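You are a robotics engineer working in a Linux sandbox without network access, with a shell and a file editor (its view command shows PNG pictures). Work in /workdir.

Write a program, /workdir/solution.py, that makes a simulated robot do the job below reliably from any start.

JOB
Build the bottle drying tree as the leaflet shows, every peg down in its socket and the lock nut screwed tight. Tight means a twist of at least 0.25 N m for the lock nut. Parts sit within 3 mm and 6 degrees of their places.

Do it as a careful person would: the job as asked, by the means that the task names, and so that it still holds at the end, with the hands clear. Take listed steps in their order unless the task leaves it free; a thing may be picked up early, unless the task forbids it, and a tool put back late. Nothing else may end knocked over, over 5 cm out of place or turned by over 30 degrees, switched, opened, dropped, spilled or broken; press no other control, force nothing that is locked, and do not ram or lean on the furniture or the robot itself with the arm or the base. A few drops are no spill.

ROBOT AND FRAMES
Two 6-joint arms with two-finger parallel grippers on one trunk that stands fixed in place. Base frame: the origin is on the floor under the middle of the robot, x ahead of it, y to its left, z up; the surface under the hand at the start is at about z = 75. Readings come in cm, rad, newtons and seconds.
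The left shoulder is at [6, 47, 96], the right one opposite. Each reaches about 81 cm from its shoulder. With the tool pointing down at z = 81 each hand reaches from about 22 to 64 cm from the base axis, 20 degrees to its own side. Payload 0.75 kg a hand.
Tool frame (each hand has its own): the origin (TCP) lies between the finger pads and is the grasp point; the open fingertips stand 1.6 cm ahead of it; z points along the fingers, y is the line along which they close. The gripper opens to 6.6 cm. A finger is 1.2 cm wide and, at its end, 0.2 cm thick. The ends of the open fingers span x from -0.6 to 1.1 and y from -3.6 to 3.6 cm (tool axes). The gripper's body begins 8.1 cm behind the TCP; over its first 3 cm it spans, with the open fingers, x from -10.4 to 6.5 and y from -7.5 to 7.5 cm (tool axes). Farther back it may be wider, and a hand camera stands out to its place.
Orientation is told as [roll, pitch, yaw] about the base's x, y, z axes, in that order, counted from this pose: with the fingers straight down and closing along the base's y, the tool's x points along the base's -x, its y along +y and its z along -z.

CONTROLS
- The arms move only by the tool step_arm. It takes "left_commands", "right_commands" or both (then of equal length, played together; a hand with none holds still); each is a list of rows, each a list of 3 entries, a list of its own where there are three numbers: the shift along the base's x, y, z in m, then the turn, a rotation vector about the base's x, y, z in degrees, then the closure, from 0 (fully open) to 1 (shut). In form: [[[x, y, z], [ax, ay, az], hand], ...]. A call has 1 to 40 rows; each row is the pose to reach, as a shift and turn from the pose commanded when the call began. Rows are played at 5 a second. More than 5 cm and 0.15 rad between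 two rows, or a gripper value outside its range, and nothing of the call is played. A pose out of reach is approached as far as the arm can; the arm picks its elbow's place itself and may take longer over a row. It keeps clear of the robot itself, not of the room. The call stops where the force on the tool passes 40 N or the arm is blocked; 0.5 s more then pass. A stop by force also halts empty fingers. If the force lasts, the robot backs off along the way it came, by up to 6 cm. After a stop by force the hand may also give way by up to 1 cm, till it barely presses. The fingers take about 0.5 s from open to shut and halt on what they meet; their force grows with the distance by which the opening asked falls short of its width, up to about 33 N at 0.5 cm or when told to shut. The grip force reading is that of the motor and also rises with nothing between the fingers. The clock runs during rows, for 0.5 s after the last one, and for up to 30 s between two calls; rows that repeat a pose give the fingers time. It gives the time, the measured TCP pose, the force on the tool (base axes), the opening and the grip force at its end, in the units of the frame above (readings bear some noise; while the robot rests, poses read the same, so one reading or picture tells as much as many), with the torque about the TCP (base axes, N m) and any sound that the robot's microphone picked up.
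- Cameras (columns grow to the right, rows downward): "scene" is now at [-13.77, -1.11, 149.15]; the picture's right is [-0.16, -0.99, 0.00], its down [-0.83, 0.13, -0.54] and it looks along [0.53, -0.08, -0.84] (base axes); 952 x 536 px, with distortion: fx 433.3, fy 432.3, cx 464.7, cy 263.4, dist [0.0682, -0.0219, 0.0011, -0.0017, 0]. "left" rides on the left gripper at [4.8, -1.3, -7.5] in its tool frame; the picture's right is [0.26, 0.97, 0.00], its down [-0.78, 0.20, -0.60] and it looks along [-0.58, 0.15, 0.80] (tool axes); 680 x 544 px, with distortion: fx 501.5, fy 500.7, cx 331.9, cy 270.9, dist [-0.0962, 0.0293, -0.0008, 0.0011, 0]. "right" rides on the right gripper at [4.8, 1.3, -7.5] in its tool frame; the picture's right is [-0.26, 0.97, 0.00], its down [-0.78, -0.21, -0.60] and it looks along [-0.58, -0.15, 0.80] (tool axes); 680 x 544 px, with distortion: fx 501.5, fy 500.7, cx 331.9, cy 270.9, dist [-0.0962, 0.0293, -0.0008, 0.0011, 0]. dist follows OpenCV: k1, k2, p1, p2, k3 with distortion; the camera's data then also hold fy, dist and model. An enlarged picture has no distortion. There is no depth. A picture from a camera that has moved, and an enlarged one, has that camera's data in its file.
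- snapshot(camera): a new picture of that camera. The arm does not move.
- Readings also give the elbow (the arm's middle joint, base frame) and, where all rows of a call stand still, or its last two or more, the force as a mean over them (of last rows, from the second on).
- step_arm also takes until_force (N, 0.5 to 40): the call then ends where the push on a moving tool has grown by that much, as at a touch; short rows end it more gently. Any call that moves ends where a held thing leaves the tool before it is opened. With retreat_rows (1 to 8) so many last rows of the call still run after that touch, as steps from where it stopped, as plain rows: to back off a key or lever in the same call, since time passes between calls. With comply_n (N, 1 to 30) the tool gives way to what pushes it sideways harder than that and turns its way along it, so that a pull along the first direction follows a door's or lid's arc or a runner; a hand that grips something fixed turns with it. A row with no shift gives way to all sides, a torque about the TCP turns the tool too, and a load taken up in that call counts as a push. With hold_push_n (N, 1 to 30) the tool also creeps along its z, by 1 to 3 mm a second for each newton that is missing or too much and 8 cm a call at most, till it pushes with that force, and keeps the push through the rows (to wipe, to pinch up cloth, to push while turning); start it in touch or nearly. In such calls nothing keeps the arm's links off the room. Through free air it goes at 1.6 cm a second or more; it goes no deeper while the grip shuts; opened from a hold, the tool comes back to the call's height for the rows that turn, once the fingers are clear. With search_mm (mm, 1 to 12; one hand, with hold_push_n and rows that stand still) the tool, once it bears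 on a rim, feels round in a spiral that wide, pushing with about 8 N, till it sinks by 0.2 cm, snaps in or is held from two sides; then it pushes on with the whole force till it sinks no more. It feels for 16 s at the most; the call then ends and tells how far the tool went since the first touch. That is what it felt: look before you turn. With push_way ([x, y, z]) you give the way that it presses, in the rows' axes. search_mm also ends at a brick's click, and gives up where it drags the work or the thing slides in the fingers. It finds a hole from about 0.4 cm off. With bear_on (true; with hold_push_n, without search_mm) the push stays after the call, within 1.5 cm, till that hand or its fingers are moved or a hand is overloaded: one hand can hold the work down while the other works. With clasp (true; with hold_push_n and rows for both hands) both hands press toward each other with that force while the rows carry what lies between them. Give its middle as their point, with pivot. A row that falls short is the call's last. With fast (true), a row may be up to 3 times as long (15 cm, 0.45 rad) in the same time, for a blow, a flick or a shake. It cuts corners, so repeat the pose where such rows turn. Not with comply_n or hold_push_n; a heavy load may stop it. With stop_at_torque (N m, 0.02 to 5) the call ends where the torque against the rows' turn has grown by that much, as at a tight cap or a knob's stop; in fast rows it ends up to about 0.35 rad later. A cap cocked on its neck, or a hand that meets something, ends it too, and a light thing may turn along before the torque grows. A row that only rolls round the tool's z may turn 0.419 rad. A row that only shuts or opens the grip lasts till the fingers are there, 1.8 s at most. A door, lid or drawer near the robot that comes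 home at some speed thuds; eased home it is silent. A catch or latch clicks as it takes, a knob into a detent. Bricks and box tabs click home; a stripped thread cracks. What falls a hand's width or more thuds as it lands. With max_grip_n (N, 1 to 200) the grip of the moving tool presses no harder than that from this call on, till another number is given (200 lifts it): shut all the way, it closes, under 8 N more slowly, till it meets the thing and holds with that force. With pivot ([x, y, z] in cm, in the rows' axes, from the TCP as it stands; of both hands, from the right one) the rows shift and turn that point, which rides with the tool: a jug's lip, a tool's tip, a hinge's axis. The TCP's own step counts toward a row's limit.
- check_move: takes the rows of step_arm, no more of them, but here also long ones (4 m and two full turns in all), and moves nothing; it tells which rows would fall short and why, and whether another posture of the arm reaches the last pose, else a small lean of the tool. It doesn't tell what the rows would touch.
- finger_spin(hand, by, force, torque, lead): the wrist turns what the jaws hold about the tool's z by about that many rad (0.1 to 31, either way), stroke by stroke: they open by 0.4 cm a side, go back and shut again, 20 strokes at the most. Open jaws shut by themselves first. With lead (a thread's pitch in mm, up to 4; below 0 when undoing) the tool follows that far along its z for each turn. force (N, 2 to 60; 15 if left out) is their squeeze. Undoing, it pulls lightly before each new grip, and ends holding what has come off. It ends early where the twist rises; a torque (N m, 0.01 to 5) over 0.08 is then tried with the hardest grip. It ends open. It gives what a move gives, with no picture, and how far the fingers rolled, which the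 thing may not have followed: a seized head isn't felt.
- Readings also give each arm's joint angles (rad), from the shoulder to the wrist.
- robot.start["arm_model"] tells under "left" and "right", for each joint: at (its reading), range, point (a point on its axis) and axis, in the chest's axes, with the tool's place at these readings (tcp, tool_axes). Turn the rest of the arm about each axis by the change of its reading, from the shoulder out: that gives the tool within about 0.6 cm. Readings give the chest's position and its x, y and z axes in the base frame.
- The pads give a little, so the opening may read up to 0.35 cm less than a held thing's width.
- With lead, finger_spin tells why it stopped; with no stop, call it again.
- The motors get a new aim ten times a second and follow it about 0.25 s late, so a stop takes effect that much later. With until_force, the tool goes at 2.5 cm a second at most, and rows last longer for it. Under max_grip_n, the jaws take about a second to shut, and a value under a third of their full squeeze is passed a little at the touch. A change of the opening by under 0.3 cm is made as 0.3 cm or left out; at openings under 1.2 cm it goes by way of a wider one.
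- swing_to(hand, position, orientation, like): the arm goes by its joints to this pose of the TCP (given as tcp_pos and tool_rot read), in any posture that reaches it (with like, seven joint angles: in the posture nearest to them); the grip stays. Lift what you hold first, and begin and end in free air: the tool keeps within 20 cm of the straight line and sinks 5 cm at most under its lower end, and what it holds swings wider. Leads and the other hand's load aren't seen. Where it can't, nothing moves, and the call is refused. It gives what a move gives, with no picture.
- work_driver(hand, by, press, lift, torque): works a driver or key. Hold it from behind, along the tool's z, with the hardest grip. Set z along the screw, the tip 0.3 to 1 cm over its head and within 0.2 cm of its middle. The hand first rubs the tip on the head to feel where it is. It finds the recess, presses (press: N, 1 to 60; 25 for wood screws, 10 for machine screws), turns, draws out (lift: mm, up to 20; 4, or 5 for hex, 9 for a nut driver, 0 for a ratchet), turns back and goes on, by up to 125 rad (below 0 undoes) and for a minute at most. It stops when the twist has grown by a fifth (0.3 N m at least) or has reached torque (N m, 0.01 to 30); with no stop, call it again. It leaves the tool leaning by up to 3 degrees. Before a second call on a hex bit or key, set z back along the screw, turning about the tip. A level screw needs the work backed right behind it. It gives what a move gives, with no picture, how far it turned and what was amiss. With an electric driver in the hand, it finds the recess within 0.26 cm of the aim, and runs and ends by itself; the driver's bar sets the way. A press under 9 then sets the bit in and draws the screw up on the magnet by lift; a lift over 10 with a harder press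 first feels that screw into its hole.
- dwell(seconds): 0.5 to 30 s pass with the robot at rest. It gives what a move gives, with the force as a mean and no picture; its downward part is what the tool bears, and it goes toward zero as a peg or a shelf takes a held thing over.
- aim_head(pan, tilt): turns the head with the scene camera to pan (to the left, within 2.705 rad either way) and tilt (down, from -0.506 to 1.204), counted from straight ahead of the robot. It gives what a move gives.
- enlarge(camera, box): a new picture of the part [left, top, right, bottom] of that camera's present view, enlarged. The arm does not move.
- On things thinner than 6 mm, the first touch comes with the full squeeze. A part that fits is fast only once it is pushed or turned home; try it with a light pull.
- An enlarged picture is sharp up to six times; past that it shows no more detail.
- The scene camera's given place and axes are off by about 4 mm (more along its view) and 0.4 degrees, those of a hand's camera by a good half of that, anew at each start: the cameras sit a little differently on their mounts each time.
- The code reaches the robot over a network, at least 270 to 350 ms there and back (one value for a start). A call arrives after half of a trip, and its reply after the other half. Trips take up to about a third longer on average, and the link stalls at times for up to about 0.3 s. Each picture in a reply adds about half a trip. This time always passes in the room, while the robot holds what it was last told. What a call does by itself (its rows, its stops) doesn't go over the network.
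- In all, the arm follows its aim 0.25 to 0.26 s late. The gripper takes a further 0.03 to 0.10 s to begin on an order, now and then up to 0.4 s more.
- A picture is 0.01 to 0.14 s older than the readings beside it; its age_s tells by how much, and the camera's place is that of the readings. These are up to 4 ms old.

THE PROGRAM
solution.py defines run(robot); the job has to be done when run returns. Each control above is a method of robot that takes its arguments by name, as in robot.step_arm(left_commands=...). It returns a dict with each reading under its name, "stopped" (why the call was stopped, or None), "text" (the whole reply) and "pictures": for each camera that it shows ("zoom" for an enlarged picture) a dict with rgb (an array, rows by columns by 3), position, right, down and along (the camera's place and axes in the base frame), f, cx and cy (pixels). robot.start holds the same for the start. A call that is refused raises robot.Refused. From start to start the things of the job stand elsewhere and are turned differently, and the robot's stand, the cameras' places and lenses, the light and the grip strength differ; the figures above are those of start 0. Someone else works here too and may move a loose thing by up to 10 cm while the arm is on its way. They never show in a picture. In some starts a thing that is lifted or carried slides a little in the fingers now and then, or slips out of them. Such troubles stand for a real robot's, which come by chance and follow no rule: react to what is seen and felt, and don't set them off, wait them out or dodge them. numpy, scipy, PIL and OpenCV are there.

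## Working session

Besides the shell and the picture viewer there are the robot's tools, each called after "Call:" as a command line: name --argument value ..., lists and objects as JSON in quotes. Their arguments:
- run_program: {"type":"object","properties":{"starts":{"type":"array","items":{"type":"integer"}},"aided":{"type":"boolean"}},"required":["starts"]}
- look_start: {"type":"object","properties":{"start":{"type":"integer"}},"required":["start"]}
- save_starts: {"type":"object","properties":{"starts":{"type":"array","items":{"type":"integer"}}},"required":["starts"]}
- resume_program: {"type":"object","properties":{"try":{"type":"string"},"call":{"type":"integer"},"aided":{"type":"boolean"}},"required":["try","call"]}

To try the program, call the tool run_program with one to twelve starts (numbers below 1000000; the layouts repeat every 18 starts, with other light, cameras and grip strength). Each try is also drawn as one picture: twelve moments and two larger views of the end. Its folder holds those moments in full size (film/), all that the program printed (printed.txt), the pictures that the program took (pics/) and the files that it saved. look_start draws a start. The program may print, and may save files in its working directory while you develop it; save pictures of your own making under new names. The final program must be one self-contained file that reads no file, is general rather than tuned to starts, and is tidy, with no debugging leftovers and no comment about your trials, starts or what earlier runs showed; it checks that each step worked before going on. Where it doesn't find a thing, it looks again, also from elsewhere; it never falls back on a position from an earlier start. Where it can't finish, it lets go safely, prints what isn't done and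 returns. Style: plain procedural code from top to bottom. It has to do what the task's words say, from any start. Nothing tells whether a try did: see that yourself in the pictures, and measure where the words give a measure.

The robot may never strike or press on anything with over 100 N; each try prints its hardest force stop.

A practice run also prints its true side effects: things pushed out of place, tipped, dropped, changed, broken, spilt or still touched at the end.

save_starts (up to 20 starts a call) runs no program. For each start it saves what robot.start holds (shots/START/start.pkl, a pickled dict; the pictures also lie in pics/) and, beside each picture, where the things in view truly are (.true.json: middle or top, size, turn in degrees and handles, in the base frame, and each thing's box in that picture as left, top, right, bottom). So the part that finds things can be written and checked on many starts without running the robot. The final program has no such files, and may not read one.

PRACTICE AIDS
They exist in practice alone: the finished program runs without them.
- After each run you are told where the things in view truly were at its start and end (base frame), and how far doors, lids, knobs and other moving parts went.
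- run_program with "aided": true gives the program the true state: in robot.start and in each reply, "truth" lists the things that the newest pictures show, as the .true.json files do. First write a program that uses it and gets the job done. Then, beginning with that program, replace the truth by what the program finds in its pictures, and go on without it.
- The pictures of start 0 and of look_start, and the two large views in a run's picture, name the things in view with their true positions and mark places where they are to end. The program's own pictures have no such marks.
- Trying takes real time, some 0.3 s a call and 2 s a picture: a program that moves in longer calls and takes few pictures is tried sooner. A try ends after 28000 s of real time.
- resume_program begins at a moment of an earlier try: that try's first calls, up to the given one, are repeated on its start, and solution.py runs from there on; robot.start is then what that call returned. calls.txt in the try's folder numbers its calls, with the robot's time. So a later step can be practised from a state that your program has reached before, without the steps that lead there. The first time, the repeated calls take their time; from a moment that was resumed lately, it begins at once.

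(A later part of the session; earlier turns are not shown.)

Call:
run_program --starts '[0,1,2,3,4,5,6,8,9,10,12,13]'

```text
start 0: the program ran to its end; ended at 64 s after 50 calls; force stops 0; side effects: none; picture: runs/025_start0/film.png
truly, at the start (base frame, cm): spacer ring middle [36.2, -35.2, 77.2], turned -86.0 degrees; peg hub middle [52.6, -30.1, 78.5], turned -17.0 degrees; long peg middle [49.0, 24.2, 81.9], turned -90.0 degrees; long peg middle [49.0, 19.8, 81.9], turned -90.0 degrees; long peg middle [49.0, 15.4, 81.9], turned -90.0 degrees; long peg middle [49.0, 11.0, 81.9], turned -90.0 degrees; spacer ring middle [28.9, -36.9, 77.2], turned -143.0 degrees; peg hub middle [50.6, -50.6, 77.7], turned -110.0 degrees; long peg middle [54.5, 24.2, 81.9], turned -90.0 degrees; long peg middle [54.5, 19.8, 81.9], turned -90.0 degrees; long peg middle [54.5, 15.4, 81.9], turned -90.0 degrees; long peg middle [54.5, 11.0, 81.9], turned -90.0 degrees; spacer ring middle [62.6, -36.7, 77.2], turned -103.0 degrees; peg hub middle [34.1, -50.8, 77.7], turned 116.0 degrees; short peg middle [39.5, 24.2, 80.2], turned -90.0 degrees; short peg middle [39.5, 19.8, 80.2], turned -90.0 degrees
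truly, at the end (base frame, cm): spacer ring middle [36.2, -35.2, 77.2], turned -86.0 degrees; peg hub middle [52.6, -30.1, 78.5], turned -17.0 degrees; long peg middle [49.0, 24.2, 81.9], turned -90.0 degrees; long peg middle [49.0, 19.8, 81.9], turned -90.0 degrees; long peg middle [49.0, 15.4, 81.9], turned -90.0 degrees; long peg middle [49.0, 11.0, 81.9], turned -90.0 degrees; spacer ring middle [28.9, -36.9, 77.2], turned -143.0 degrees; peg hub middle [50.6, -50.6, 77.7], turned -110.0 degrees; long peg middle [54.5, 24.2, 81.9], turned -90.0 degrees; long peg middle [54.5, 19.8, 81.9], turned -90.0 degrees; long peg middle [54.5, 15.4, 81.9], turned -90.0 degrees; long peg middle [54.5, 11.0, 81.9], turned -90.0 degrees; spacer ring middle [62.6, -36.7, 77.2], turned -103.0 degrees; peg hub middle [34.1, -50.8, 77.7], turned 116.0 degrees; short peg middle [39.5, 24.2, 80.2], turned -90.0 degrees; short peg middle [39.5, 19.8, 80.2], turned -90.0 degrees
Step 1: the base is not found.
Step 1: the base is not found.
Step 1: the base is not found.
Step 1: the base is not found.
Step 1: the base is not found.
Not fitted: spacer ring, red hub, long peg, long peg, long peg, long peg, spacer ring, green hub, long peg, long peg, long peg, long peg, spacer ring, red hub, short peg, short peg, short peg, short peg, lock nut.
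The lock nut is not tight.

start 1: the program ran to its end; ended at 67 s after 50 calls; force stops 0; side effects: none; picture: runs/025_start1/film.png
truly, at the start (base frame, cm): spacer ring middle [31.1, -12.2, 77.2], turned -19.0 degrees; peg hub middle [54.0, -24.8, 78.5], turned -90.0 degrees; long peg middle [49.0, 29.2, 81.9], turned -90.0 degrees; long peg middle [49.0, 24.8, 81.9], turned -90.0 degrees; long peg middle [49.0, 20.4, 81.9], turned -90.0 degrees; long peg middle [49.0, 16.0, 81.9], turned -90.0 degrees; spacer ring middle [45.5, -25.6, 77.2], turned -110.0 degrees; peg hub middle [52.8, -40.6, 78.5], turned -134.0 degrees; long peg middle [54.5, 29.2, 81.9], turned -90.0 degrees; long peg middle [54.5, 24.8, 81.9], turned -90.0 degrees; long peg middle [54.5, 20.4, 81.9], turned -90.0 degrees; long peg middle [54.5, 16.0, 81.9], turned -90.0 degrees; spacer ring middle [30.2, -31.5, 77.2], turned 123.0 degrees; peg hub middle [36.7, -42.2, 78.5], turned 93.0 degrees; short peg middle [39.5, 29.2, 80.2], turned -90.0 degrees; short peg middle [39.5, 24.8, 80.2], turned -90.0 degrees
truly, at the end (base frame, cm): spacer ring middle [31.1, -12.2, 77.2], turned -19.0 degrees; peg hub middle [54.0, -24.8, 78.5], turned -90.0 degrees; long peg middle [49.0, 29.2, 81.9], turned -90.0 degrees; long peg middle [49.0, 24.8, 81.9], turned -90.0 degrees; long peg middle [49.0, 20.4, 81.9], turned -90.0 degrees; long peg middle [49.0, 16.0, 81.9], turned -90.0 degrees; spacer ring middle [45.5, -25.6, 77.2], turned -110.0 degrees; peg hub middle [52.8, -40.6, 78.5], turned -134.0 degrees; long peg middle [54.5, 29.2, 81.9], turned -90.0 degrees; long peg middle [54.5, 24.8, 81.9], turned -90.0 degrees; long peg middle [54.5, 20.4, 81.9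], turned -90.0 degrees; long peg middle [54.5, 16.0, 81.9], turned -90.0 degrees; spacer ring middle [30.2, -31.5, 77.2], turned 123.0 degrees; peg hub middle [36.7, -42.2, 78.5], turned 93.0 degrees; short peg middle [39.5, 29.2, 80.2], turned -90.0 degrees; short peg middle [39.5, 24.8, 80.2], turned -90.0 degrees
Step 1: the base is not found.
Step 1: the base is not found.
Step 1: the base is not found.
Step 1: the base is not found.
Step 1: the base is not found.
Not fitted: spacer ring, red hub, long peg, long peg, long peg, long peg, spacer ring, green hub, long peg, long peg, long peg, long peg, spacer ring, red hub, short peg, short peg, short peg, short peg, lock nut.
The lock nut is not tight.

start 2: the program ran to its end; ended at 65 s after 50 calls; force stops 0; side effects: none; picture: runs/025_start2/film.png
truly, at the start (base frame, cm): spacer ring middle [52.2, -29.7, 77.2], turned 97.0 degrees; peg hub middle [71.0, -41.2, 78.5], turned -6.0 degrees; long peg middle [59.0, 29.2, 81.9], turned -90.0 degrees; long peg middle [59.0, 24.8, 81.9], turned -90.0 degrees; long peg middle [59.0, 20.4, 81.9], turned -90.0 degrees; long peg middle [59.0, 16.0, 81.9], turned -90.0 degrees; spacer ring middle [59.5, -21.8, 77.2], turned 98.0 degrees; peg hub middle [58.0, -46.8, 77.3], turned -5.0 degrees; long peg middle [64.5, 29.2, 81.9], turned -90.0 degrees; long peg middle [64.5, 24.8, 81.9], turned -90.0 degrees; long peg middle [64.5, 20.4, 81.9], turned -90.0 degrees; long peg middle [64.5, 16.0, 81.9], turned -90.0 degrees; spacer ring middle [60.6, -33.1, 77.2], turned -1.0 degrees; peg hub middle [43.5, -42.2, 78.5], turned 48.0 degrees; short peg middle [49.5, 29.2, 80.2], turned -90.0 degrees; short peg middle [49.5, 24.8, 80.2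], turned -90.0 degrees
truly, at the end (base frame, cm): spacer ring middle [52.2, -29.7, 77.2], turned 97.0 degrees; peg hub middle [71.0, -41.2, 78.5], turned -6.0 degrees; long peg middle [59.0, 29.2, 81.9], turned -90.0 degrees; long peg middle [59.0, 24.8, 81.9], turned -90.0 degrees; long peg middle [59.0, 20.4, 81.9], turned -90.0 degrees; long peg middle [59.0, 16.0, 81.9], turned -90.0 degrees; spacer ring middle [59.5, -21.8, 77.2], turned 98.0 degrees; peg hub middle [58.0, -46.8, 77.3], turned -5.0 degrees; long peg middle [64.5, 29.2, 81.9], turned -90.0 degrees; long peg middle [64.5, 24.8, 81.9], turned -90.0 degrees; long peg middle [64.5, 20.4, 81.9], turned -90.0 degrees; long peg middle [64.5, 16.0, 81.9], turned -90.0 degrees; spacer ring middle [60.6, -33.1, 77.2], turned -1.0 degrees; peg hub middle [43.5, -42.2, 78.5], turned 48.0 degrees; short peg middle [49.5, 29.2, 80.2], turned -90.0 degrees; short peg middle [49.5, 24.8, 80.2], turned -90.0 degrees
Step 1: the base is not found.
Step 1: the base is not found.
Step 1: the base is not found.
Step 1: the base is not found.
Step 1: the base is not found.
Not fitted: spacer ring, red hub, long peg, long peg, long peg, long peg, spacer ring, green hub, long peg, long peg, long peg, long peg, spacer ring, red hub, short peg, short peg, short peg, short peg, lock nut.
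The lock nut is not tight.

start 3: the program ran to its end; ended at 66 s after 50 calls; force stops 0; side effects: none; picture: runs/025_start3/film.png
truly, at the start (base frame, cm): spacer ring middle [41.0, -33.5, 77.2], turned 178.0 degrees; peg hub middle [54.0, -34.8, 78.5], turned -90.0 degrees; long peg middle [49.0, 19.2, 81.9], turned -90.0 degrees; long peg middle [49.0, 14.8, 81.9], turned -90.0 degrees; long peg middle [49.0, 10.4, 81.9], turned -90.0 degrees; long peg middle [49.0, 6.0, 81.9], turned -90.0 degrees; spacer ring middle [29.9, -32.8, 77.2], turned -101.0 degrees; peg hub middle [61.6, -49.4, 78.5], turned 75.0 degrees; long peg middle [54.5, 19.2, 81.9], turned -90.0 degrees; long peg middle [54.5, 14.8, 81.9], turned -90.0 degrees; long peg middle [54.5, 10.4, 81.9], turned -90.0 degrees; long peg middle [54.5, 6.0, 81.9], turned -90.0 degrees; spacer ring middle [31.5, -25.7, 77.2], turned 111.0 degrees; peg hub middle [36.9, -46.7, 78.5], turned -112.0 degrees; short peg middle [39.5, 19.2, 80.2], turned -90.0 degrees; short peg middle [39.5, 14.8, 80.2], turned -90.0 degrees
truly, at the end (base frame, cm): spacer ring middle [41.0, -33.5, 77.2], turned 178.0 degrees; peg hub middle [54.0, -34.8, 78.5], turned -90.0 degrees; long peg middle [49.0, 19.2, 81.9], turned -90.0 degrees; long peg middle [49.0, 14.8, 81.9], turned -90.0 degrees; long peg middle [49.0, 10.4, 81.9], turned -90.0 degrees; long peg middle [49.0, 6.0, 81.9], turned -90.0 degrees; spacer ring middle [29.9, -32.8, 77.2], turned -101.0 degrees; peg hub middle [61.6, -49.4, 78.5], turned 75.0 degrees; long peg middle [54.5, 19.2, 81.9], turned -90.0 degrees; long peg middle [54.5, 14.8, 81.9], turned -90.0 degrees; long peg middle [54.5, 10.4, 81.9],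 turned -90.0 degrees; long peg middle [54.5, 6.0, 81.9], turned -90.0 degrees; spacer ring middle [31.5, -25.7, 77.2], turned 111.0 degrees; peg hub middle [36.9, -46.7, 78.5], turned -112.0 degrees; short peg middle [39.5, 19.2, 80.2], turned -90.0 degrees; short peg middle [39.5, 14.8, 80.2], turned -90.0 degrees
Step 1: the base is not found.
Step 1: the base is not found.
Step 1: the base is not found.
Step 1: the base is not found.
Step 1: the base is not found.
Not fitted: spacer ring, red hub, long peg, long peg, long peg, long peg, spacer ring, green hub, long peg, long peg, long peg, long peg, spacer ring, red hub, short peg, short peg, short peg, short peg, lock nut.
The lock nut is not tight.

start 4: the program ran to its end; ended at 66 s after 50 calls; force stops 0; side effects: none; picture: runs/025_start4/film.png
truly, at the start (base frame, cm): spacer ring middle [52.1, -42.7, 77.2], turned -14.0 degrees; peg hub middle [54.0, -24.8, 78.5], turned -90.0 degrees; long peg middle [49.0, 29.2, 81.9], turned -90.0 degrees; long peg middle [49.0, 24.8, 81.9], turned -90.0 degrees; long peg middle [49.0, 20.4, 81.9], turned -90.0 degrees; long peg middle [49.0, 16.0, 81.9], turned -90.0 degrees; spacer ring middle [28.6, -32.1, 77.2], turned 63.0 degrees; peg hub middle [41.2, -31.5, 78.5], turned 174.0 degrees; long peg middle [54.5, 29.2, 81.9], turned -90.0 degrees; long peg middle [54.5, 24.8, 81.9], turned -90.0 degrees; long peg middle [54.5, 20.4, 81.9], turned -90.0 degrees; long peg middle [54.5, 16.0, 81.9], turned -90.0 degrees; spacer ring middle [45.6, -41.5, 77.2], turned 40.0 degrees; peg hub middle [35.0, -43.0, 78.5], turned -16.0 degrees; short peg middle [39.5, 29.2, 80.2], turned -90.0 degrees; short peg middle [39.5, 24.8, 80.2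], turned -90.0 degrees
truly, at the end (base frame, cm): spacer ring middle [52.1, -42.7, 77.2], turned -14.0 degrees; peg hub middle [54.0, -24.8, 78.5], turned -90.0 degrees; long peg middle [49.0, 29.2, 81.9], turned -90.0 degrees; long peg middle [49.0, 24.8, 81.9], turned -90.0 degrees; long peg middle [49.0, 20.4, 81.9], turned -90.0 degrees; long peg middle [49.0, 16.0, 81.9], turned -90.0 degrees; spacer ring middle [28.6, -32.1, 77.2], turned 63.0 degrees; peg hub middle [41.2, -31.5, 78.5], turned 174.0 degrees; long peg middle [54.5, 29.2, 81.9], turned -90.0 degrees; long peg middle [54.5, 24.8, 81.9], turned -90.0 degrees; long peg middle [54.5, 20.4, 81.9], turned -90.0 degrees; long peg middle [54.5, 16.0, 81.9], turned -90.0 degrees; spacer ring middle [45.6, -41.5, 77.2], turned 40.0 degrees; peg hub middle [35.0, -43.0, 78.5], turned -16.0 degrees; short peg middle [39.5, 29.2, 80.2], turned -90.0 degrees; short peg middle [39.5, 24.8, 80.2], turned -90.0 degrees
Step 1: the base is not found.
Step 1: the base is not found.
Step 1: the base is not found.
Step 1: the base is not found.
Step 1: the base is not found.
Not fitted: spacer ring, red hub, long peg, long peg, long peg, long peg, spacer ring, green hub, long peg, long peg, long peg, long peg, spacer ring, red hub, short peg, short peg, short peg, short peg, lock nut.
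The lock nut is not tight.

start 5: the program ran to its end; ended at 69 s after 50 calls; force stops 0; side effects: none; picture: runs/025_start5/film.png
truly, at the start (base frame, cm): spacer ring middle [29.6, -38.3, 77.2], turned 30.0 degrees; peg hub middle [52.5, -30.4, 78.5], turned -24.0 degrees; long peg middle [49.0, 29.2, 81.9], turned -90.0 degrees; long peg middle [49.0, 24.8, 81.9], turned -90.0 degrees; long peg middle [49.0, 20.4, 81.9], turned -90.0 degrees; long peg middle [49.0, 16.0, 81.9], turned -90.0 degrees; spacer ring middle [29.0, -31.5, 77.2], turned -106.0 degrees; peg hub middle [49.2, -45.8, 77.8], turned 170.0 degrees; long peg middle [54.5, 29.2, 81.9], turned -90.0 degrees; long peg middle [54.5, 24.8, 81.9], turned -90.0 degrees; long peg middle [54.5, 20.4, 81.9], turned -90.0 degrees; long peg middle [54.5, 16.0, 81.9], turned -90.0 degrees; spacer ring middle [29.6, -21.0, 77.2], turned 46.0 degrees; peg hub middle [39.0, -35.8, 78.5], turned -90.0 degrees; short peg middle [39.5, 29.2, 80.2], turned -90.0 degrees; short peg middle [39.5, 24.8, 80.2], turned -90.0 degrees
truly, at the end (base frame, cm): spacer ring middle [29.6, -38.3, 77.2], turned 30.0 degrees; peg hub middle [52.5, -30.4, 78.5], turned -24.0 degrees; long peg middle [49.0, 29.2, 81.9], turned -90.0 degrees; long peg middle [49.0, 24.8, 81.9], turned -90.0 degrees; long peg middle [49.0, 20.4, 81.9], turned -90.0 degrees; long peg middle [49.0, 16.0, 81.9], turned -90.0 degrees; spacer ring middle [29.0, -31.5, 77.2], turned -106.0 degrees; peg hub middle [49.2, -45.8, 77.8], turned 170.0 degrees; long peg middle [54.5, 29.2, 81.9], turned -90.0 degrees; long peg middle [54.5, 24.8, 81.9], turned -90.0 degrees; long peg middle [54.5, 20.4, 81.9],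 turned -90.0 degrees; long peg middle [54.5, 16.0, 81.9], turned -90.0 degrees; spacer ring middle [29.6, -21.0, 77.2], turned 46.0 degrees; peg hub middle [39.0, -35.8, 78.5], turned -90.0 degrees; short peg middle [39.5, 29.2, 80.2], turned -90.0 degrees; short peg middle [39.5, 24.8, 80.2], turned -90.0 degrees
Step 1: the base is not found.
Step 1: the base is not found.
Step 1: the base is not found.
Step 1: the base is not found.
Step 1: the base is not found.
Not fitted: spacer ring, red hub, long peg, long peg, long peg, long peg, spacer ring, green hub, long peg, long peg, long peg, long peg, spacer ring, red hub, short peg, short peg, short peg, short peg, lock nut.
The lock nut is not tight.

start 6: the program ran to its end; ended at 66 s after 50 calls; force stops 0; side effects: none; picture: runs/025_start6/film.png
truly, at the start (base frame, cm): spacer ring middle [51.2, -45.3, 76.6], turned 65.0 degrees; peg hub middle [64.0, -24.8, 78.5], turned -90.0 degrees; long peg middle [59.0, 29.2, 81.9], turned -90.0 degrees; long peg middle [59.0, 24.8, 81.9], turned -90.0 degrees; long peg middle [59.0, 20.4, 81.9], turned -90.0 degrees; long peg middle [59.0, 16.0, 81.9], turned -90.0 degrees; spacer ring middle [45.0, -23.8, 77.2], turned -90.0 degrees; peg hub middle [64.9, -39.1, 78.5], turned -36.0 degrees; long peg middle [64.5, 29.2, 81.9], turned -90.0 degrees; long peg middle [64.5, 24.8, 81.9], turned -90.0 degrees; long peg middle [64.5, 20.4, 81.9], turned -90.0 degrees; long peg middle [64.5, 16.0, 81.9], turned -90.0 degrees; spacer ring middle [40.3, -32.3, 77.2], turned 110.0 degrees; peg hub middle [49.0, -35.8, 78.5], turned -90.0 degrees; short peg middle [49.5, 29.2, 80.2], turned -90.0 degrees; short peg middle [49.5, 24.8, 80.2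], turned -90.0 degrees
truly, at the end (base frame, cm): spacer ring middle [51.2, -45.3, 76.6], turned 65.0 degrees; peg hub middle [64.0, -24.8, 78.5], turned -90.0 degrees; long peg middle [59.0, 29.2, 81.9], turned -90.0 degrees; long peg middle [59.0, 24.8, 81.9], turned -90.0 degrees; long peg middle [59.0, 20.4, 81.9], turned -90.0 degrees; long peg middle [59.0, 16.0, 81.9], turned -90.0 degrees; spacer ring middle [45.0, -23.8, 77.2], turned -90.0 degrees; peg hub middle [64.9, -39.1, 78.5], turned -36.0 degrees; long peg middle [64.5, 29.2, 81.9], turned -90.0 degrees; long peg middle [64.5, 24.8, 81.9], turned -90.0 degrees; long peg middle [64.5, 20.4, 81.9], turned -90.0 degrees; long peg middle [64.5, 16.0, 81.9], turned -90.0 degrees; spacer ring middle [40.3, -32.3, 77.2], turned 110.0 degrees; peg hub middle [49.0, -35.8, 78.5], turned -90.0 degrees; short peg middle [49.5, 29.2, 80.2], turned -90.0 degrees; short peg middle [49.5, 24.8, 80.2], turned -90.0 degrees
Step 1: the base is not found.
Step 1: the base is not found.
Step 1: the base is not found.
Step 1: the base is not found.
Step 1: the base is not found.
Not fitted: spacer ring, red hub, long peg, long peg, long peg, long peg, spacer ring, green hub, long peg, long peg, long peg, long peg, spacer ring, red hub, short peg, short peg, short peg, short peg, lock nut.
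The lock nut is not tight.

start 8: the program ran to its end; ended at 67 s after 50 calls; force stops 0; side effects: none; picture: runs/025_start8/film.png
truly, at the start (base frame, cm): spacer ring middle [43.4, -45.8, 76.0], turned 6.0 degrees; peg hub middle [56.4, -26.1, 78.5], turned -174.0 degrees; long peg middle [54.0, 29.2, 81.9], turned -90.0 degrees; long peg middle [54.0, 24.8, 81.9], turned -90.0 degrees; long peg middle [54.0, 20.4, 81.9], turned -90.0 degrees; long peg middle [54.0, 16.0, 81.9], turned -90.0 degrees; spacer ring middle [45.2, -21.5, 77.2], turned 100.0 degrees; peg hub middle [56.6, -45.7, 77.7], turned -52.0 degrees; long peg middle [59.5, 29.2, 81.9], turned -90.0 degrees; long peg middle [59.5, 24.8, 81.9], turned -90.0 degrees; long peg middle [59.5, 20.4, 81.9], turned -90.0 degrees; long peg middle [59.5, 16.0, 81.9], turned -90.0 degrees; spacer ring middle [34.8, -14.5, 77.2], turned 23.0 degrees; peg hub middle [36.8, -33.0, 78.5], turned 4.0 degrees; short peg middle [44.5, 29.2, 80.2], turned -90.0 degrees; short peg middle [44.5, 24.8, 80.2], turned -90.0 degrees
truly, at the end (base frame, cm): spacer ring middle [43.4, -45.8, 76.0], turned 6.0 degrees; peg hub middle [56.4, -26.1, 78.5], turned -174.0 degrees; long peg middle [54.0, 29.2, 81.9], turned -90.0 degrees; long peg middle [54.0, 24.8, 81.9], turned -90.0 degrees; long peg middle [54.0, 20.4, 81.9], turned -90.0 degrees; long peg middle [54.0, 16.0, 81.9], turned -90.0 degrees; spacer ring middle [45.2, -21.5, 77.2], turned 100.0 degrees; peg hub middle [56.6, -45.7, 77.7], turned -52.0 degrees; long peg middle [59.5, 29.2, 81.9], turned -90.0 degrees; long peg middle [59.5, 24.8, 81.9], turned -90.0 degrees; long peg middle [59.5, 20.4, 81.9], turned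 -90.0 degrees; long peg middle [59.5, 16.0, 81.9], turned -90.0 degrees; spacer ring middle [34.8, -14.5, 77.2], turned 23.0 degrees; peg hub middle [36.8, -33.0, 78.5], turned 4.0 degrees; short peg middle [44.5, 29.2, 80.2], turned -90.0 degrees; short peg middle [44.5, 24.8, 80.2], turned -90.0 degrees
Step 1: the base is not found.
Step 1: the base is not found.
Step 1: the base is not found.
Step 1: the base is not found.
Step 1: the base is not found.
Not fitted: spacer ring, red hub, long peg, long peg, long peg, long peg, spacer ring, green hub, long peg, long peg, long peg, long peg, spacer ring, red hub, short peg, short peg, short peg, short peg, lock nut.
The lock nut is not tight.

start 9: the program ran to its end; ended at 66 s after 50 calls; force stops 0; side effects: none; picture: runs/025_start9/film.png
truly, at the start (base frame, cm): spacer ring middle [44.3, -21.9, 77.2], turned -54.0 degrees; peg hub middle [54.0, -19.8, 78.5], turned -90.0 degrees; long peg middle [49.0, 34.2, 81.9], turned -90.0 degrees; long peg middle [49.0, 29.8, 81.9], turned -90.0 degrees; long peg middle [49.0, 25.4, 81.9], turned -90.0 degrees; long peg middle [49.0, 21.0, 81.9], turned -90.0 degrees; spacer ring middle [44.3, -31.9, 77.2], turned 25.0 degrees; peg hub middle [55.2, -35.1, 78.5], turned 6.0 degrees; long peg middle [54.5, 34.2, 81.9], turned -90.0 degrees; long peg middle [54.5, 29.8, 81.9], turned -90.0 degrees; long peg middle [54.5, 25.4, 81.9], turned -90.0 degrees; long peg middle [54.5, 21.0, 81.9], turned -90.0 degrees; spacer ring middle [30.6, -16.6, 77.2], turned 95.0 degrees; peg hub middle [32.1, -29.9, 78.5], turned 165.0 degrees; short peg middle [39.5, 34.2, 80.2], turned -90.0 degrees; short peg middle [39.5, 29.8, 80.2], turned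 -90.0 degrees
truly, at the end (base frame, cm): spacer ring middle [44.3, -21.9, 77.2], turned -54.0 degrees; peg hub middle [54.0, -19.8, 78.5], turned -90.0 degrees; long peg middle [49.0, 34.2, 81.9], turned -90.0 degrees; long peg middle [49.0, 29.8, 81.9], turned -90.0 degrees; long peg middle [49.0, 25.4, 81.9], turned -90.0 degrees; long peg middle [49.0, 21.0, 81.9], turned -90.0 degrees; spacer ring middle [44.3, -31.9, 77.2], turned 25.0 degrees; peg hub middle [55.2, -35.1, 78.5], turned 6.0 degrees; long peg middle [54.5, 34.2, 81.9], turned -90.0 degrees; long peg middle [54.5, 29.8, 81.9], turned -90.0 degrees; long peg middle [54.5, 25.4, 81.9], turned -90.0 degrees; long peg middle [54.5, 21.0, 81.9], turned -90.0 degrees; spacer ring middle [30.6, -16.6, 77.2], turned 95.0 degrees; peg hub middle [32.1, -29.9, 78.5], turned 165.0 degrees; short peg middle [39.5, 34.2, 80.2], turned -90.0 degrees; short peg middle [39.5, 29.8, 80.2], turned -90.0 degrees
Step 1: the base is not found.
Step 1: the base is not found.
Step 1: the base is not found.
Step 1: the base is not found.
Step 1: the base is not found.
Not fitted: spacer ring, red hub, long peg, long peg, long peg, long peg, spacer ring, green hub, long peg, long peg, long peg, long peg, spacer ring, red hub, short peg, short peg, short peg, short peg, lock nut.
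The lock nut is not tight.

start 10: the program ran to its end; ended at 64 s after 50 calls; force stops 0; side effects: none; picture: runs/025_start10/film.png
truly, at the start (base frame, cm): spacer ring middle [56.5, -44.4, 76.7], turned -160.0 degrees; peg hub middle [54.0, -24.8, 78.5], turned -90.0 degrees; long peg middle [49.0, 29.2, 81.9], turned -90.0 degrees; long peg middle [49.0, 24.8, 81.9], turned -90.0 degrees; long peg middle [49.0, 20.4, 81.9], turned -90.0 degrees; long peg middle [49.0, 16.0, 81.9], turned -90.0 degrees; spacer ring middle [30.0, -16.2, 77.2], turned 40.0 degrees; peg hub middle [39.2, -28.7, 78.5], turned -11.0 degrees; long peg middle [54.5, 29.2, 81.9], turned -90.0 degrees; long peg middle [54.5, 24.8, 81.9], turned -90.0 degrees; long peg middle [54.5, 20.4, 81.9], turned -90.0 degrees; long peg middle [54.5, 16.0, 81.9], turned -90.0 degrees; spacer ring middle [30.0, -37.1, 77.2], turned -54.0 degrees; peg hub middle [42.0, -45.6, 77.7], turned -172.0 degrees; short peg middle [39.5, 29.2, 80.2], turned -90.0 degrees; short peg middle [39.5, 24.8, 80.2], turned -90.0 degrees
truly, at the end (base frame, cm): spacer ring middle [56.5, -44.4, 76.7], turned -160.0 degrees; peg hub middle [54.0, -24.8, 78.5], turned -90.0 degrees; long peg middle [49.0, 29.2, 81.9], turned -90.0 degrees; long peg middle [49.0, 24.8, 81.9], turned -90.0 degrees; long peg middle [49.0, 20.4, 81.9], turned -90.0 degrees; long peg middle [49.0, 16.0, 81.9], turned -90.0 degrees; spacer ring middle [30.0, -16.2, 77.2], turned 40.0 degrees; peg hub middle [39.2, -28.7, 78.5], turned -11.0 degrees; long peg middle [54.5, 29.2, 81.9], turned -90.0 degrees; long peg middle [54.5, 24.8, 81.9], turned -90.0 degrees; long peg middle [54.5, 20.4, 81.9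], turned -90.0 degrees; long peg middle [54.5, 16.0, 81.9], turned -90.0 degrees; spacer ring middle [30.0, -37.1, 77.2], turned -54.0 degrees; peg hub middle [42.0, -45.6, 77.7], turned -172.0 degrees; short peg middle [39.5, 29.2, 80.2], turned -90.0 degrees; short peg middle [39.5, 24.8, 80.2], turned -90.0 degrees
Step 1: the base is not found.
Step 1: the base is not found.
Step 1: the base is not found.
Step 1: the base is not found.
Step 1: the base is not found.
Not fitted: spacer ring, red hub, long peg, long peg, long peg, long peg, spacer ring, green hub, long peg, long peg, long peg, long peg, spacer ring, red hub, short peg, short peg, short peg, short peg, lock nut.
The lock nut is not tight.

start 12: the program ran to its end; ended at 67 s after 50 calls; force stops 0; side effects: none; picture: runs/025_start12/film.png
truly, at the start (base frame, cm): spacer ring middle [46.3, -40.2, 76.6], turned -180.0 degrees; peg hub middle [59.0, -19.8, 78.5], turned -90.0 degrees; long peg middle [54.0, 34.2, 81.9], turned -90.0 degrees; long peg middle [54.0, 29.8, 81.9], turned -90.0 degrees; long peg middle [54.0, 25.4, 81.9], turned -90.0 degrees; long peg middle [54.0, 21.0, 81.9], turned -90.0 degrees; spacer ring middle [41.7, -15.8, 77.2], turned 43.0 degrees; peg hub middle [66.5, -34.3, 78.5], turned -56.0 degrees; long peg middle [59.5, 34.2, 81.9], turned -90.0 degrees; long peg middle [59.5, 29.8, 81.9], turned -90.0 degrees; long peg middle [59.5, 25.4, 81.9], turned -90.0 degrees; long peg middle [59.5, 21.0, 81.9], turned -90.0 degrees; spacer ring middle [33.6, -11.0, 77.2], turned 144.0 degrees; peg hub middle [36.9, -31.2, 78.5], turned -78.0 degrees; short peg middle [44.5, 34.2, 80.2], turned -90.0 degrees; short peg middle [44.5,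 29.8, 80.2], turned -90.0 degrees
truly, at the end (base frame, cm): spacer ring middle [46.3, -40.2, 76.6], turned -180.0 degrees; peg hub middle [59.0, -19.8, 78.5], turned -90.0 degrees; long peg middle [54.0, 34.2, 81.9], turned -90.0 degrees; long peg middle [54.0, 29.8, 81.9], turned -90.0 degrees; long peg middle [54.0, 25.4, 81.9], turned -90.0 degrees; long peg middle [54.0, 21.0, 81.9], turned -90.0 degrees; spacer ring middle [41.7, -15.8, 77.2], turned 43.0 degrees; peg hub middle [66.5, -34.3, 78.5], turned -56.0 degrees; long peg middle [59.5, 34.2, 81.9], turned -90.0 degrees; long peg middle [59.5, 29.8, 81.9], turned -90.0 degrees; long peg middle [59.5, 25.4, 81.9], turned -90.0 degrees; long peg middle [59.5, 21.0, 81.9], turned -90.0 degrees; spacer ring middle [33.6, -11.0, 77.2], turned 144.0 degrees; peg hub middle [36.9, -31.2, 78.5], turned -78.0 degrees; short peg middle [44.5, 34.2, 80.2], turned -90.0 degrees; short peg middle [44.5, 29.8, 80.2], turned -90.0 degrees
Step 1: the base is not found.
Step 1: the base is not found.
Step 1: the base is not found.
Step 1: the base is not found.
Step 1: the base is not found.
Not fitted: spacer ring, red hub, long peg, long peg, long peg, long peg, spacer ring, green hub, long peg, long peg, long peg, long peg, spacer ring, red hub, short peg, short peg, short peg, short peg, lock nut.
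The lock nut is not tight.

start 13: the program ran to its end; ended at 61 s after 50 calls; force stops 0; side effects: none; picture: runs/025_start13/film.png
truly, at the start (base frame, cm): spacer ring middle [45.1, -28.8, 77.2], turned 0.0 degrees; peg hub middle [54.0, -24.8, 78.5], turned -90.0 degrees; long peg middle [49.0, 29.2, 81.9], turned -90.0 degrees; long peg middle [49.0, 24.8, 81.9], turned -90.0 degrees; long peg middle [49.0, 20.4, 81.9], turned -90.0 degrees; long peg middle [49.0, 16.0, 81.9], turned -90.0 degrees; spacer ring middle [29.8, -30.3, 77.2], turned 45.0 degrees; peg hub middle [47.1, -45.7, 77.7], turned 148.0 degrees; long peg middle [54.5, 29.2, 81.9], turned -90.0 degrees; long peg middle [54.5, 24.8, 81.9], turned -90.0 degrees; long peg middle [54.5, 20.4, 81.9], turned -90.0 degrees; long peg middle [54.5, 16.0, 81.9], turned -90.0 degrees; spacer ring middle [38.4, -30.7, 77.2], turned -100.0 degrees; peg hub middle [33.5, -40.2, 78.5], turned 107.0 degrees; short peg middle [39.5, 29.2, 80.2], turned -90.0 degrees; short peg middle [39.5, 24.8, 80.2], turned -90.0 degrees
truly, at the end (base frame, cm): spacer ring middle [45.1, -28.8, 77.2], turned 0.0 degrees; peg hub middle [54.0, -24.8, 78.5], turned -90.0 degrees; long peg middle [49.0, 29.2, 81.9], turned -90.0 degrees; long peg middle [49.0, 24.8, 81.9], turned -90.0 degrees; long peg middle [49.0, 20.4, 81.9], turned -90.0 degrees; long peg middle [49.0, 16.0, 81.9], turned -90.0 degrees; spacer ring middle [29.8, -30.3, 77.2], turned 45.0 degrees; peg hub middle [47.1, -45.7, 77.7], turned 148.0 degrees; long peg middle [54.5, 29.2, 81.9], turned -90.0 degrees; long peg middle [54.5, 24.8, 81.9], turned -90.0 degrees; long peg middle [54.5, 20.4, 81.9], turned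 -90.0 degrees; long peg middle [54.5, 16.0, 81.9], turned -90.0 degrees; spacer ring middle [38.4, -30.7, 77.2], turned -100.0 degrees; peg hub middle [33.5, -40.2, 78.5], turned 107.0 degrees; short peg middle [39.5, 29.2, 80.2], turned -90.0 degrees; short peg middle [39.5, 24.8, 80.2], turned -90.0 degrees
Step 1: the base is not found.
Step 1: the base is not found.
Step 1: the base is not found.
Step 1: the base is not found.
Step 1: the base is not found.
Not fitted: spacer ring, red hub, long peg, long peg, long peg, long peg, spacer ring, green hub, long peg, long peg, long peg, long peg, spacer ring, red hub, short peg, short peg, short peg, short peg, lock nut.
The lock nut is not tight.
```

```bash
cd /workdir && wc -l src/*.py && cat src/25_finding.py
```

```text
   77 src/00_head.py
  167 src/10_shapes.py
   67 src/15_arm_model.py
   75 src/18_belief.py
  257 src/20_vision.py
  255 src/25_finding.py
  151 src/30_motion.py
  139 src/35_planning.py
   91 src/40_steps.py
  223 src/50_handling.py
  166 src/60_pegs.py
  132 src/70_nut.py
   81 src/80_run.py
 1881 total


# ---------------------------------------------------------------- finding the things

BOARD_TOP = 76.2
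SHAPES = {"base": base_shape(), "ring": ring_shape(), "red": hub_shape("red"), "green": hub_shape("green"),
          "nut": nut_shape(), "long": peg_shape(PEG_LENGTH["long"]), "short": peg_shape(PEG_LENGTH["short"]),
          "long rack": rack_shape("long"), "short rack": rack_shape("short"), "leaflet": leaflet_shape(),
          "board": slab(SIZE["board_x"], SIZE["board_y"], -SIZE["board_h"], 0, 1.5)}
COLOUR = {"base": "red", "ring": "black", "red": "red", "green": "green", "nut": "black", "long": "white", "short": "blue"}
NAME = {"base": "base", "ring": "spacer ring", "red": "red hub", "green": "green hub", "nut": "lock nut",
        "long": "long peg", "short": "short peg"}
RADIUS = {"base": 9.0, "ring": 1.9, "red": 3.2, "green": 3.2, "nut": 2.3, "long": 6.0, "short": 4.0}
MIDDLE = {"base": 1.0, "ring": 1.0, "red": 2.3, "green": 2.3, "nut": 1.8, "long": 6.5, "short": 5.0}


def is_part(thing):
    return thing["kind"] in COLOUR


def rides_on(item, other):
    return item is not None and (item is other or rides_on(item.get("parent"), other))


def group_of(job, thing):
    """The thing and all that rides on it."""
    return [other for other in job["all"] if rides_on(other, thing) and not other["lost"]]


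def set_lost(job, thing, lost):
    """Keeps the list of the things whose places are known."""
    thing["lost"] = lost
    missing = [other for other in job["all"] if other["lost"]]
    job["things"] = [other for other in job["all"] if not any(rides_on(other, gone) for gone in missing)]


def new_thing(job, kind, parent=None, anchor=np.eye(4), cov=doubt(1, 1), lost=True):
    thing = new_item(job, parent, anchor, cov, kind=kind, shape=SHAPES[kind], placed=False, lost=lost, haunts=[])
    job["all"].append(thing)
    return thing


def new_things(job):
    job["board"] = new_thing(job, "board", None, frame(BOARD_TOP * Z), doubt([0.01, 0.01, 0.3], 0.05))
    for kind in ("base", "leaflet", "nut"):
        job[kind] = new_thing(job, kind)
    for kind in ("ring", "ring", "ring", "red", "red", "green"):
        new_thing(job, kind)
    for kind in PEG_LENGTH:
        rack = new_thing(job, kind + " rack")
        for hole in rack_holes(kind):
            new_thing(job, kind, rack, frame(hole), doubt(0.03, [0.4, 0.4, 0.01]), False)


def scale_of(view):
    """The pixels to a cm on the board, in the middle of the view."""
    middle = at_height(view, np.array(view["rgb"].shape[1::-1]) / 2, BOARD_TOP)
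    return view["focal"][0] / np.clip(project(view, middle)[1][0], 10, 150)


def colour_mask(view, colour):
    if colour not in view:
        red, green, blue = np.moveaxis(view["soft"] + 6, 2, 0)
        small = cv2.medianBlur(cv2.resize(view["rgb"], None, fx=0.125, fy=0.125, interpolation=cv2.INTER_AREA), 21)
        around = cv2.resize(small, red.shape[::-1]).astype(np.float32) + 6
        wide = np.ones((int(2.2 * scale_of(view)) | 1,) * 2)
        view[colour] = np.float32({
            "red": red - green - 2 * np.abs(green - blue) > 0.25 * red,
            "green": green > 1.2 * np.maximum(red, blue),
            "blue": blue > 1.25 * np.maximum(red, green),
            "white": (blue > 1.2 * cv2.morphologyEx(blue, cv2.MORPH_OPEN, wide)) & (blue > 0.5 * red) & (blue < 1.3 * red),
            "black": (red < 0.55 * around[..., 0]) & (red < 1.6 * blue) & (np.maximum(green, blue) < 1.6 * red)}[colour])
    return view[colour]


def colour_share(job, view, thing):
    """The share of the thing's body that has its colour in the view."""
    points = place(pose_of(job, thing), thing["shape"]["balls"][:, :3])
    pixels = project(view, points)[0]
    others = [moved(other["shape"], pose_of(job, other))["solids"] for other in job["things"] if other is not thing]
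    seen = inside(view, pixels) & ~hidden(points, view["pose"][:3, 3], np.concatenate([view["screens"], *others]))
    return float(sample(colour_mask(view, COLOUR[thing["kind"]]), pixels[seen, None]).mean()) if seen.any() else 0.0


def blobs(view, kind, least):
    """Where on the board there is a patch of about the kind's colour and size, and how clear it is."""
    height, reach = BOARD_TOP + MIDDLE[kind], RADIUS[kind] * scale_of(view)
    mask = cv2.resize(colour_mask(view, COLOUR[kind]), None, fx=0.25, fy=0.25, interpolation=cv2.INTER_AREA)
    level = cv2.GaussianBlur(mask, (0, 0), reach / 7) - 0.8 * cv2.GaussianBlur(mask, (0, 0), reach / 2.5)
    tops = (level == cv2.dilate(level, np.ones((5, 5)))) & (level > least)
    found = []
    for v, u in np.argwhere(tops):
        pixel = np.array([u, v]) * 4 + 1.5
        point = at_height(view, pixel, height)
        if inside(view, pixel, reach / 2) and sight_line(view, pixel)[2] < 0 and 18 < point[0] < 85 and abs(point[1]) < 70:
            found.append((level[v, u], point * [1, 1, 0] + BOARD_TOP * Z))
    return found


def board_margin(job, points):
    """How far points lie within the board's outline."""
    local = np.abs(place(inv(pose_of(job, job["board"])), points))
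    return np.minimum(SIZE["board_x"] - local[..., 0], SIZE["board_y"] - local[..., 1])


def rests(job, thing, point):
    """The ways in which a thing may stand about a point: poses with their doubts."""
    board, kind, riders = pose_of(job, job["board"]), thing["kind"], [one for one in job["all"] if one["parent"] is thing]
    local = place(inv(board), point) * [1, 1, 0]
    if kind == "base":
        yaws = np.arange(0, 360 if riders else 90, 15) * DEG
        return [(board @ frame(local, rot(Z * yaw)), doubt([1.5, 1.5, 0.02], [0.1, 0.1, 6])) for yaw in yaws]
    if "rack" in kind:
        middle = frame(-np.mean([peg["anchor"][:3, 3] for peg in riders], axis=0))
        return [(board @ frame(local, rot(Z * yaw * DEG)) @ middle, doubt([2.5, 3, 0.02], [0.1, 0.1, 3])) for yaw in range(0, 360, 10)]
    yaws = [0.0] if kind == "nut" else np.arange(0, 90, 15) * DEG
    turn, margin = (0.5, 0.5, 1 if kind == "nut" else 6), board_margin(job, point)
    ways = [(frame(local, rot(Z * yaw)), doubt([0.7, 0.7, 0.03], turn)) for yaw in yaws if margin > -1.5]
    if margin < 2:
        out = np.sign(local) * (X if SIZE["board_x"] - abs(local[0]) < SIZE["board_y"] - abs(local[1]) else Y)
        ways += [(frame(local - sink * Z, rot(np.cross(Z, out) * tilt * DEG) @ rot(Z * yaw)), doubt([0.8, 0.8, 0.4], 6))
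                 for sink, tilt in ((1.2, 0), (0.8, 13), (0.5, 25)) for yaw in yaws]
    return [(board @ pose, cov) for pose, cov in ways]


def judge(job, view, group):
    """How well the edges and colours of a fitted group agree with the view, less for a part in the board or afloat."""
    parts = [thing for thing in group if is_part(thing) and thing["seen"] > 0]
    if not parts:
        return agreement(group) * (not any(map(is_part, group)))
    seen = [part["seen"] for part in parts]
    colour = np.average([colour_share(job, view, part) for part in parts], weights=seen)
    pose, top = pose_of(job, group[0]), pose_of(job, job["board"])[2, 3]
    balls = moved(group[0]["shape"], pose)["balls"]
    sunk = np.max(np.minimum(top - balls[:, 2], board_margin(job, balls[:, :3])) + balls[:, 3])
    afloat = min(-board_margin(job, pose[:3, 3]), np.min(balls[:, 2] - balls[:, 3]) - top + SIZE["board_h"])
    return agreement(parts) * min(1, 0.3 + colour) * (sum(seen) > 100) - 0.4 * max(0, sunk - 0.3, afloat - 0.3)


def best_of(job, view, thing, parent, ways, tries=3):
    """The best of some poses for a lost thing, fitted to the view: its score, the pose to begin from and its doubt."""
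    attach(job, thing, parent, *ways[0])
    set_lost(job, thing, False)
    group, tried, fitted = group_of(job, thing), [], []
    for pose, cov in ways:
        attach(job, thing, parent, pose, cov)
        mean = job["mean"].copy()
        follow(job, [view])
        tried.append((search(job, view, group, job["cov"])[0], len(tried), pose_of(job, thing), cov))
        job["mean"] = mean
    for _, _, pose, cov in sorted(tried, reverse=True)[:tries]:
        attach(job, thing, parent, pose, cov)
        result, mean = fit(job, [view], [group]), job["mean"]
        job["mean"] = result["mean"]
        fitted.append((judge(job, view, group) - 0.003 * result["surprise"], len(fitted), pose_of(job, thing), cov))
        job["mean"] = mean
    set_lost(job, thing, True)
    score, _, pose, cov = max(fitted)
    return score, pose, cov


def fix(job, views, thing, parent, pose, cov):
    attach(job, thing, parent, pose, cov)
    set_lost(job, thing, False)
    adopt(job, fit(job, views, [group_of(job, thing)]))


def view_of(views, point):
    """The view that has the point farthest within its borders."""
    def room(view):
        pixel = project(view, point)[0][0]
        return min(*pixel, *(np.array(view["rgb"].shape[1::-1]) - pixel))
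    return max(views, key=room)


def spots(views, kind):
    """The patches of all views, the clearest first."""
    points, least = [], {"base": 0.3, "long": 0.04, "short": 0.04}.get(kind, 0.2)
    for _, point in sorted((blob for view in views for blob in blobs(view, kind, least)), key=lambda blob: -blob[0]):
        if all(norm(point - other) > 1.5 for other in points):
            points.append(point)
    return points


def taken(job, point, room):
    """Whether a point of the board lies under a known part, or behind the leaflet."""
    leaflet = moved(SHAPES["leaflet"], pose_of(job, job["leaflet"]))["solids"]
    if not job["leaflet"]["lost"] and hidden((point + 2 * Z)[None], job["overview"]["pose"][:3, 3], leaflet)[0]:
        return True
    return any(norm(point[:2] - pose_of(job, thing)[:2, 3]) < room + {"base": 10, "red": 2.5, "green": 2.5}.get(thing["kind"], 1)
               for thing in job["things"] if is_part(thing))


def haunt(job, parent, pose, placed=False):
    """A place at which to look for a thing if it gets lost."""
    return parent, inv(pose_of(job, parent)) @ pose, placed


def mislay(job, thing):
    thing["haunts"] = [haunt(job, thing["parent"], pose_of(job, thing))]
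    set_lost(job, thing, True)


def find_at_haunts(job, views, thing):
    """Looks for a lost thing where it was last, and for one that slipped, where it came from or was going."""
    for parent, local, placed in thing["haunts"]:
        if any(parent is other for other in job["things"]):
            pose, cov = pose_of(job, parent) @ local, doubt([0.3, 0.3, 0.02], [0.2, 0.2, 3])
            score, pose, cov = best_of(job, view_of(views, pose[:3, 3]), thing, parent, [(pose, cov)])
            if score > 0.6:
                fix(job, views, thing, parent, pose, cov)
                thing["placed"] = placed
                return


def find_at_patches(job, views, things, enough):
    """Looks for lost things among the patches of their colours."""
    finds = []
    for kind, thing in {thing["kind"]: thing for thing in things}.items():
        wanted = sum(other["kind"] == kind for other in things)
        for point in spots(views, kind.split()[0]):
            on_table = job["board"]["lost"] or max(board_margin(job, point + side * Y) for side in (-10, 0, 10)) > -2.5
            if on_table and not taken(job, point, 1) and sum(find[0] > 0.75 and find[3] == kind for find in finds) < wanted:
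                finds.append((*best_of(job, view_of(views, point), thing, job["board"], rests(job, thing, point)), kind))
    for score, pose, cov, kind in sorted(finds, key=lambda find: -find[0]):
        thing = next((thing for thing in things if thing["lost"] and thing["kind"] == kind), None)
        if thing is not None and score > enough and not taken(job, pose[:3, 3], 1.5):
            fix(job, views, thing, job["board"], pose, cov)


def is_needed(job, thing):
    return is_part(thing) or "rack" in thing["kind"] and any(peg["parent"] is thing for peg in job["all"])


def missing(job):
    return [thing for thing in job["all"] if thing["lost"] and is_needed(job, thing)]


def find_lost(job, views, enough):
    for kinds in (["base"], ["long rack"], ["short rack"], COLOUR):
        for thing in missing(job):
            if thing["kind"] in kinds:
                find_at_haunts(job, views, thing)
        find_at_patches(job, views, [thing for thing in missing(job) if thing["kind"] in kinds], enough)


def find_board(job):
    """Finds the board under the base, and the leaflet behind it."""
    view, base, board, stand = job["overview"], job["base"], job["board"], pose_of(job, job["base"])
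    set_lost(job, base, True)
    ways = [(frame([*stand[:2, 3], BOARD_TOP], rot(Z * yaw * DEG)) @ frame([ahead, 0, 0]), doubt([0.8, 1.5, 0.3], [0.05, 0.05, 2]))
            for yaw in (-8, -4, 0, 4, 8) for ahead in range(1, 14, 2)]
    fix(job, [view], board, None, *best_of(job, view, board, None, ways, 10)[1:])
    ways = [(pose_of(job, board) @ frame([6.5, 0, 0], rot(Z * yaw * DEG)), doubt([2, 3, 0.1], [0.1, 2, 3])) for yaw in (-8, 0, 8)]
    fix(job, [view], job["leaflet"], board, *best_of(job, view, job["leaflet"], board, ways)[1:])
```

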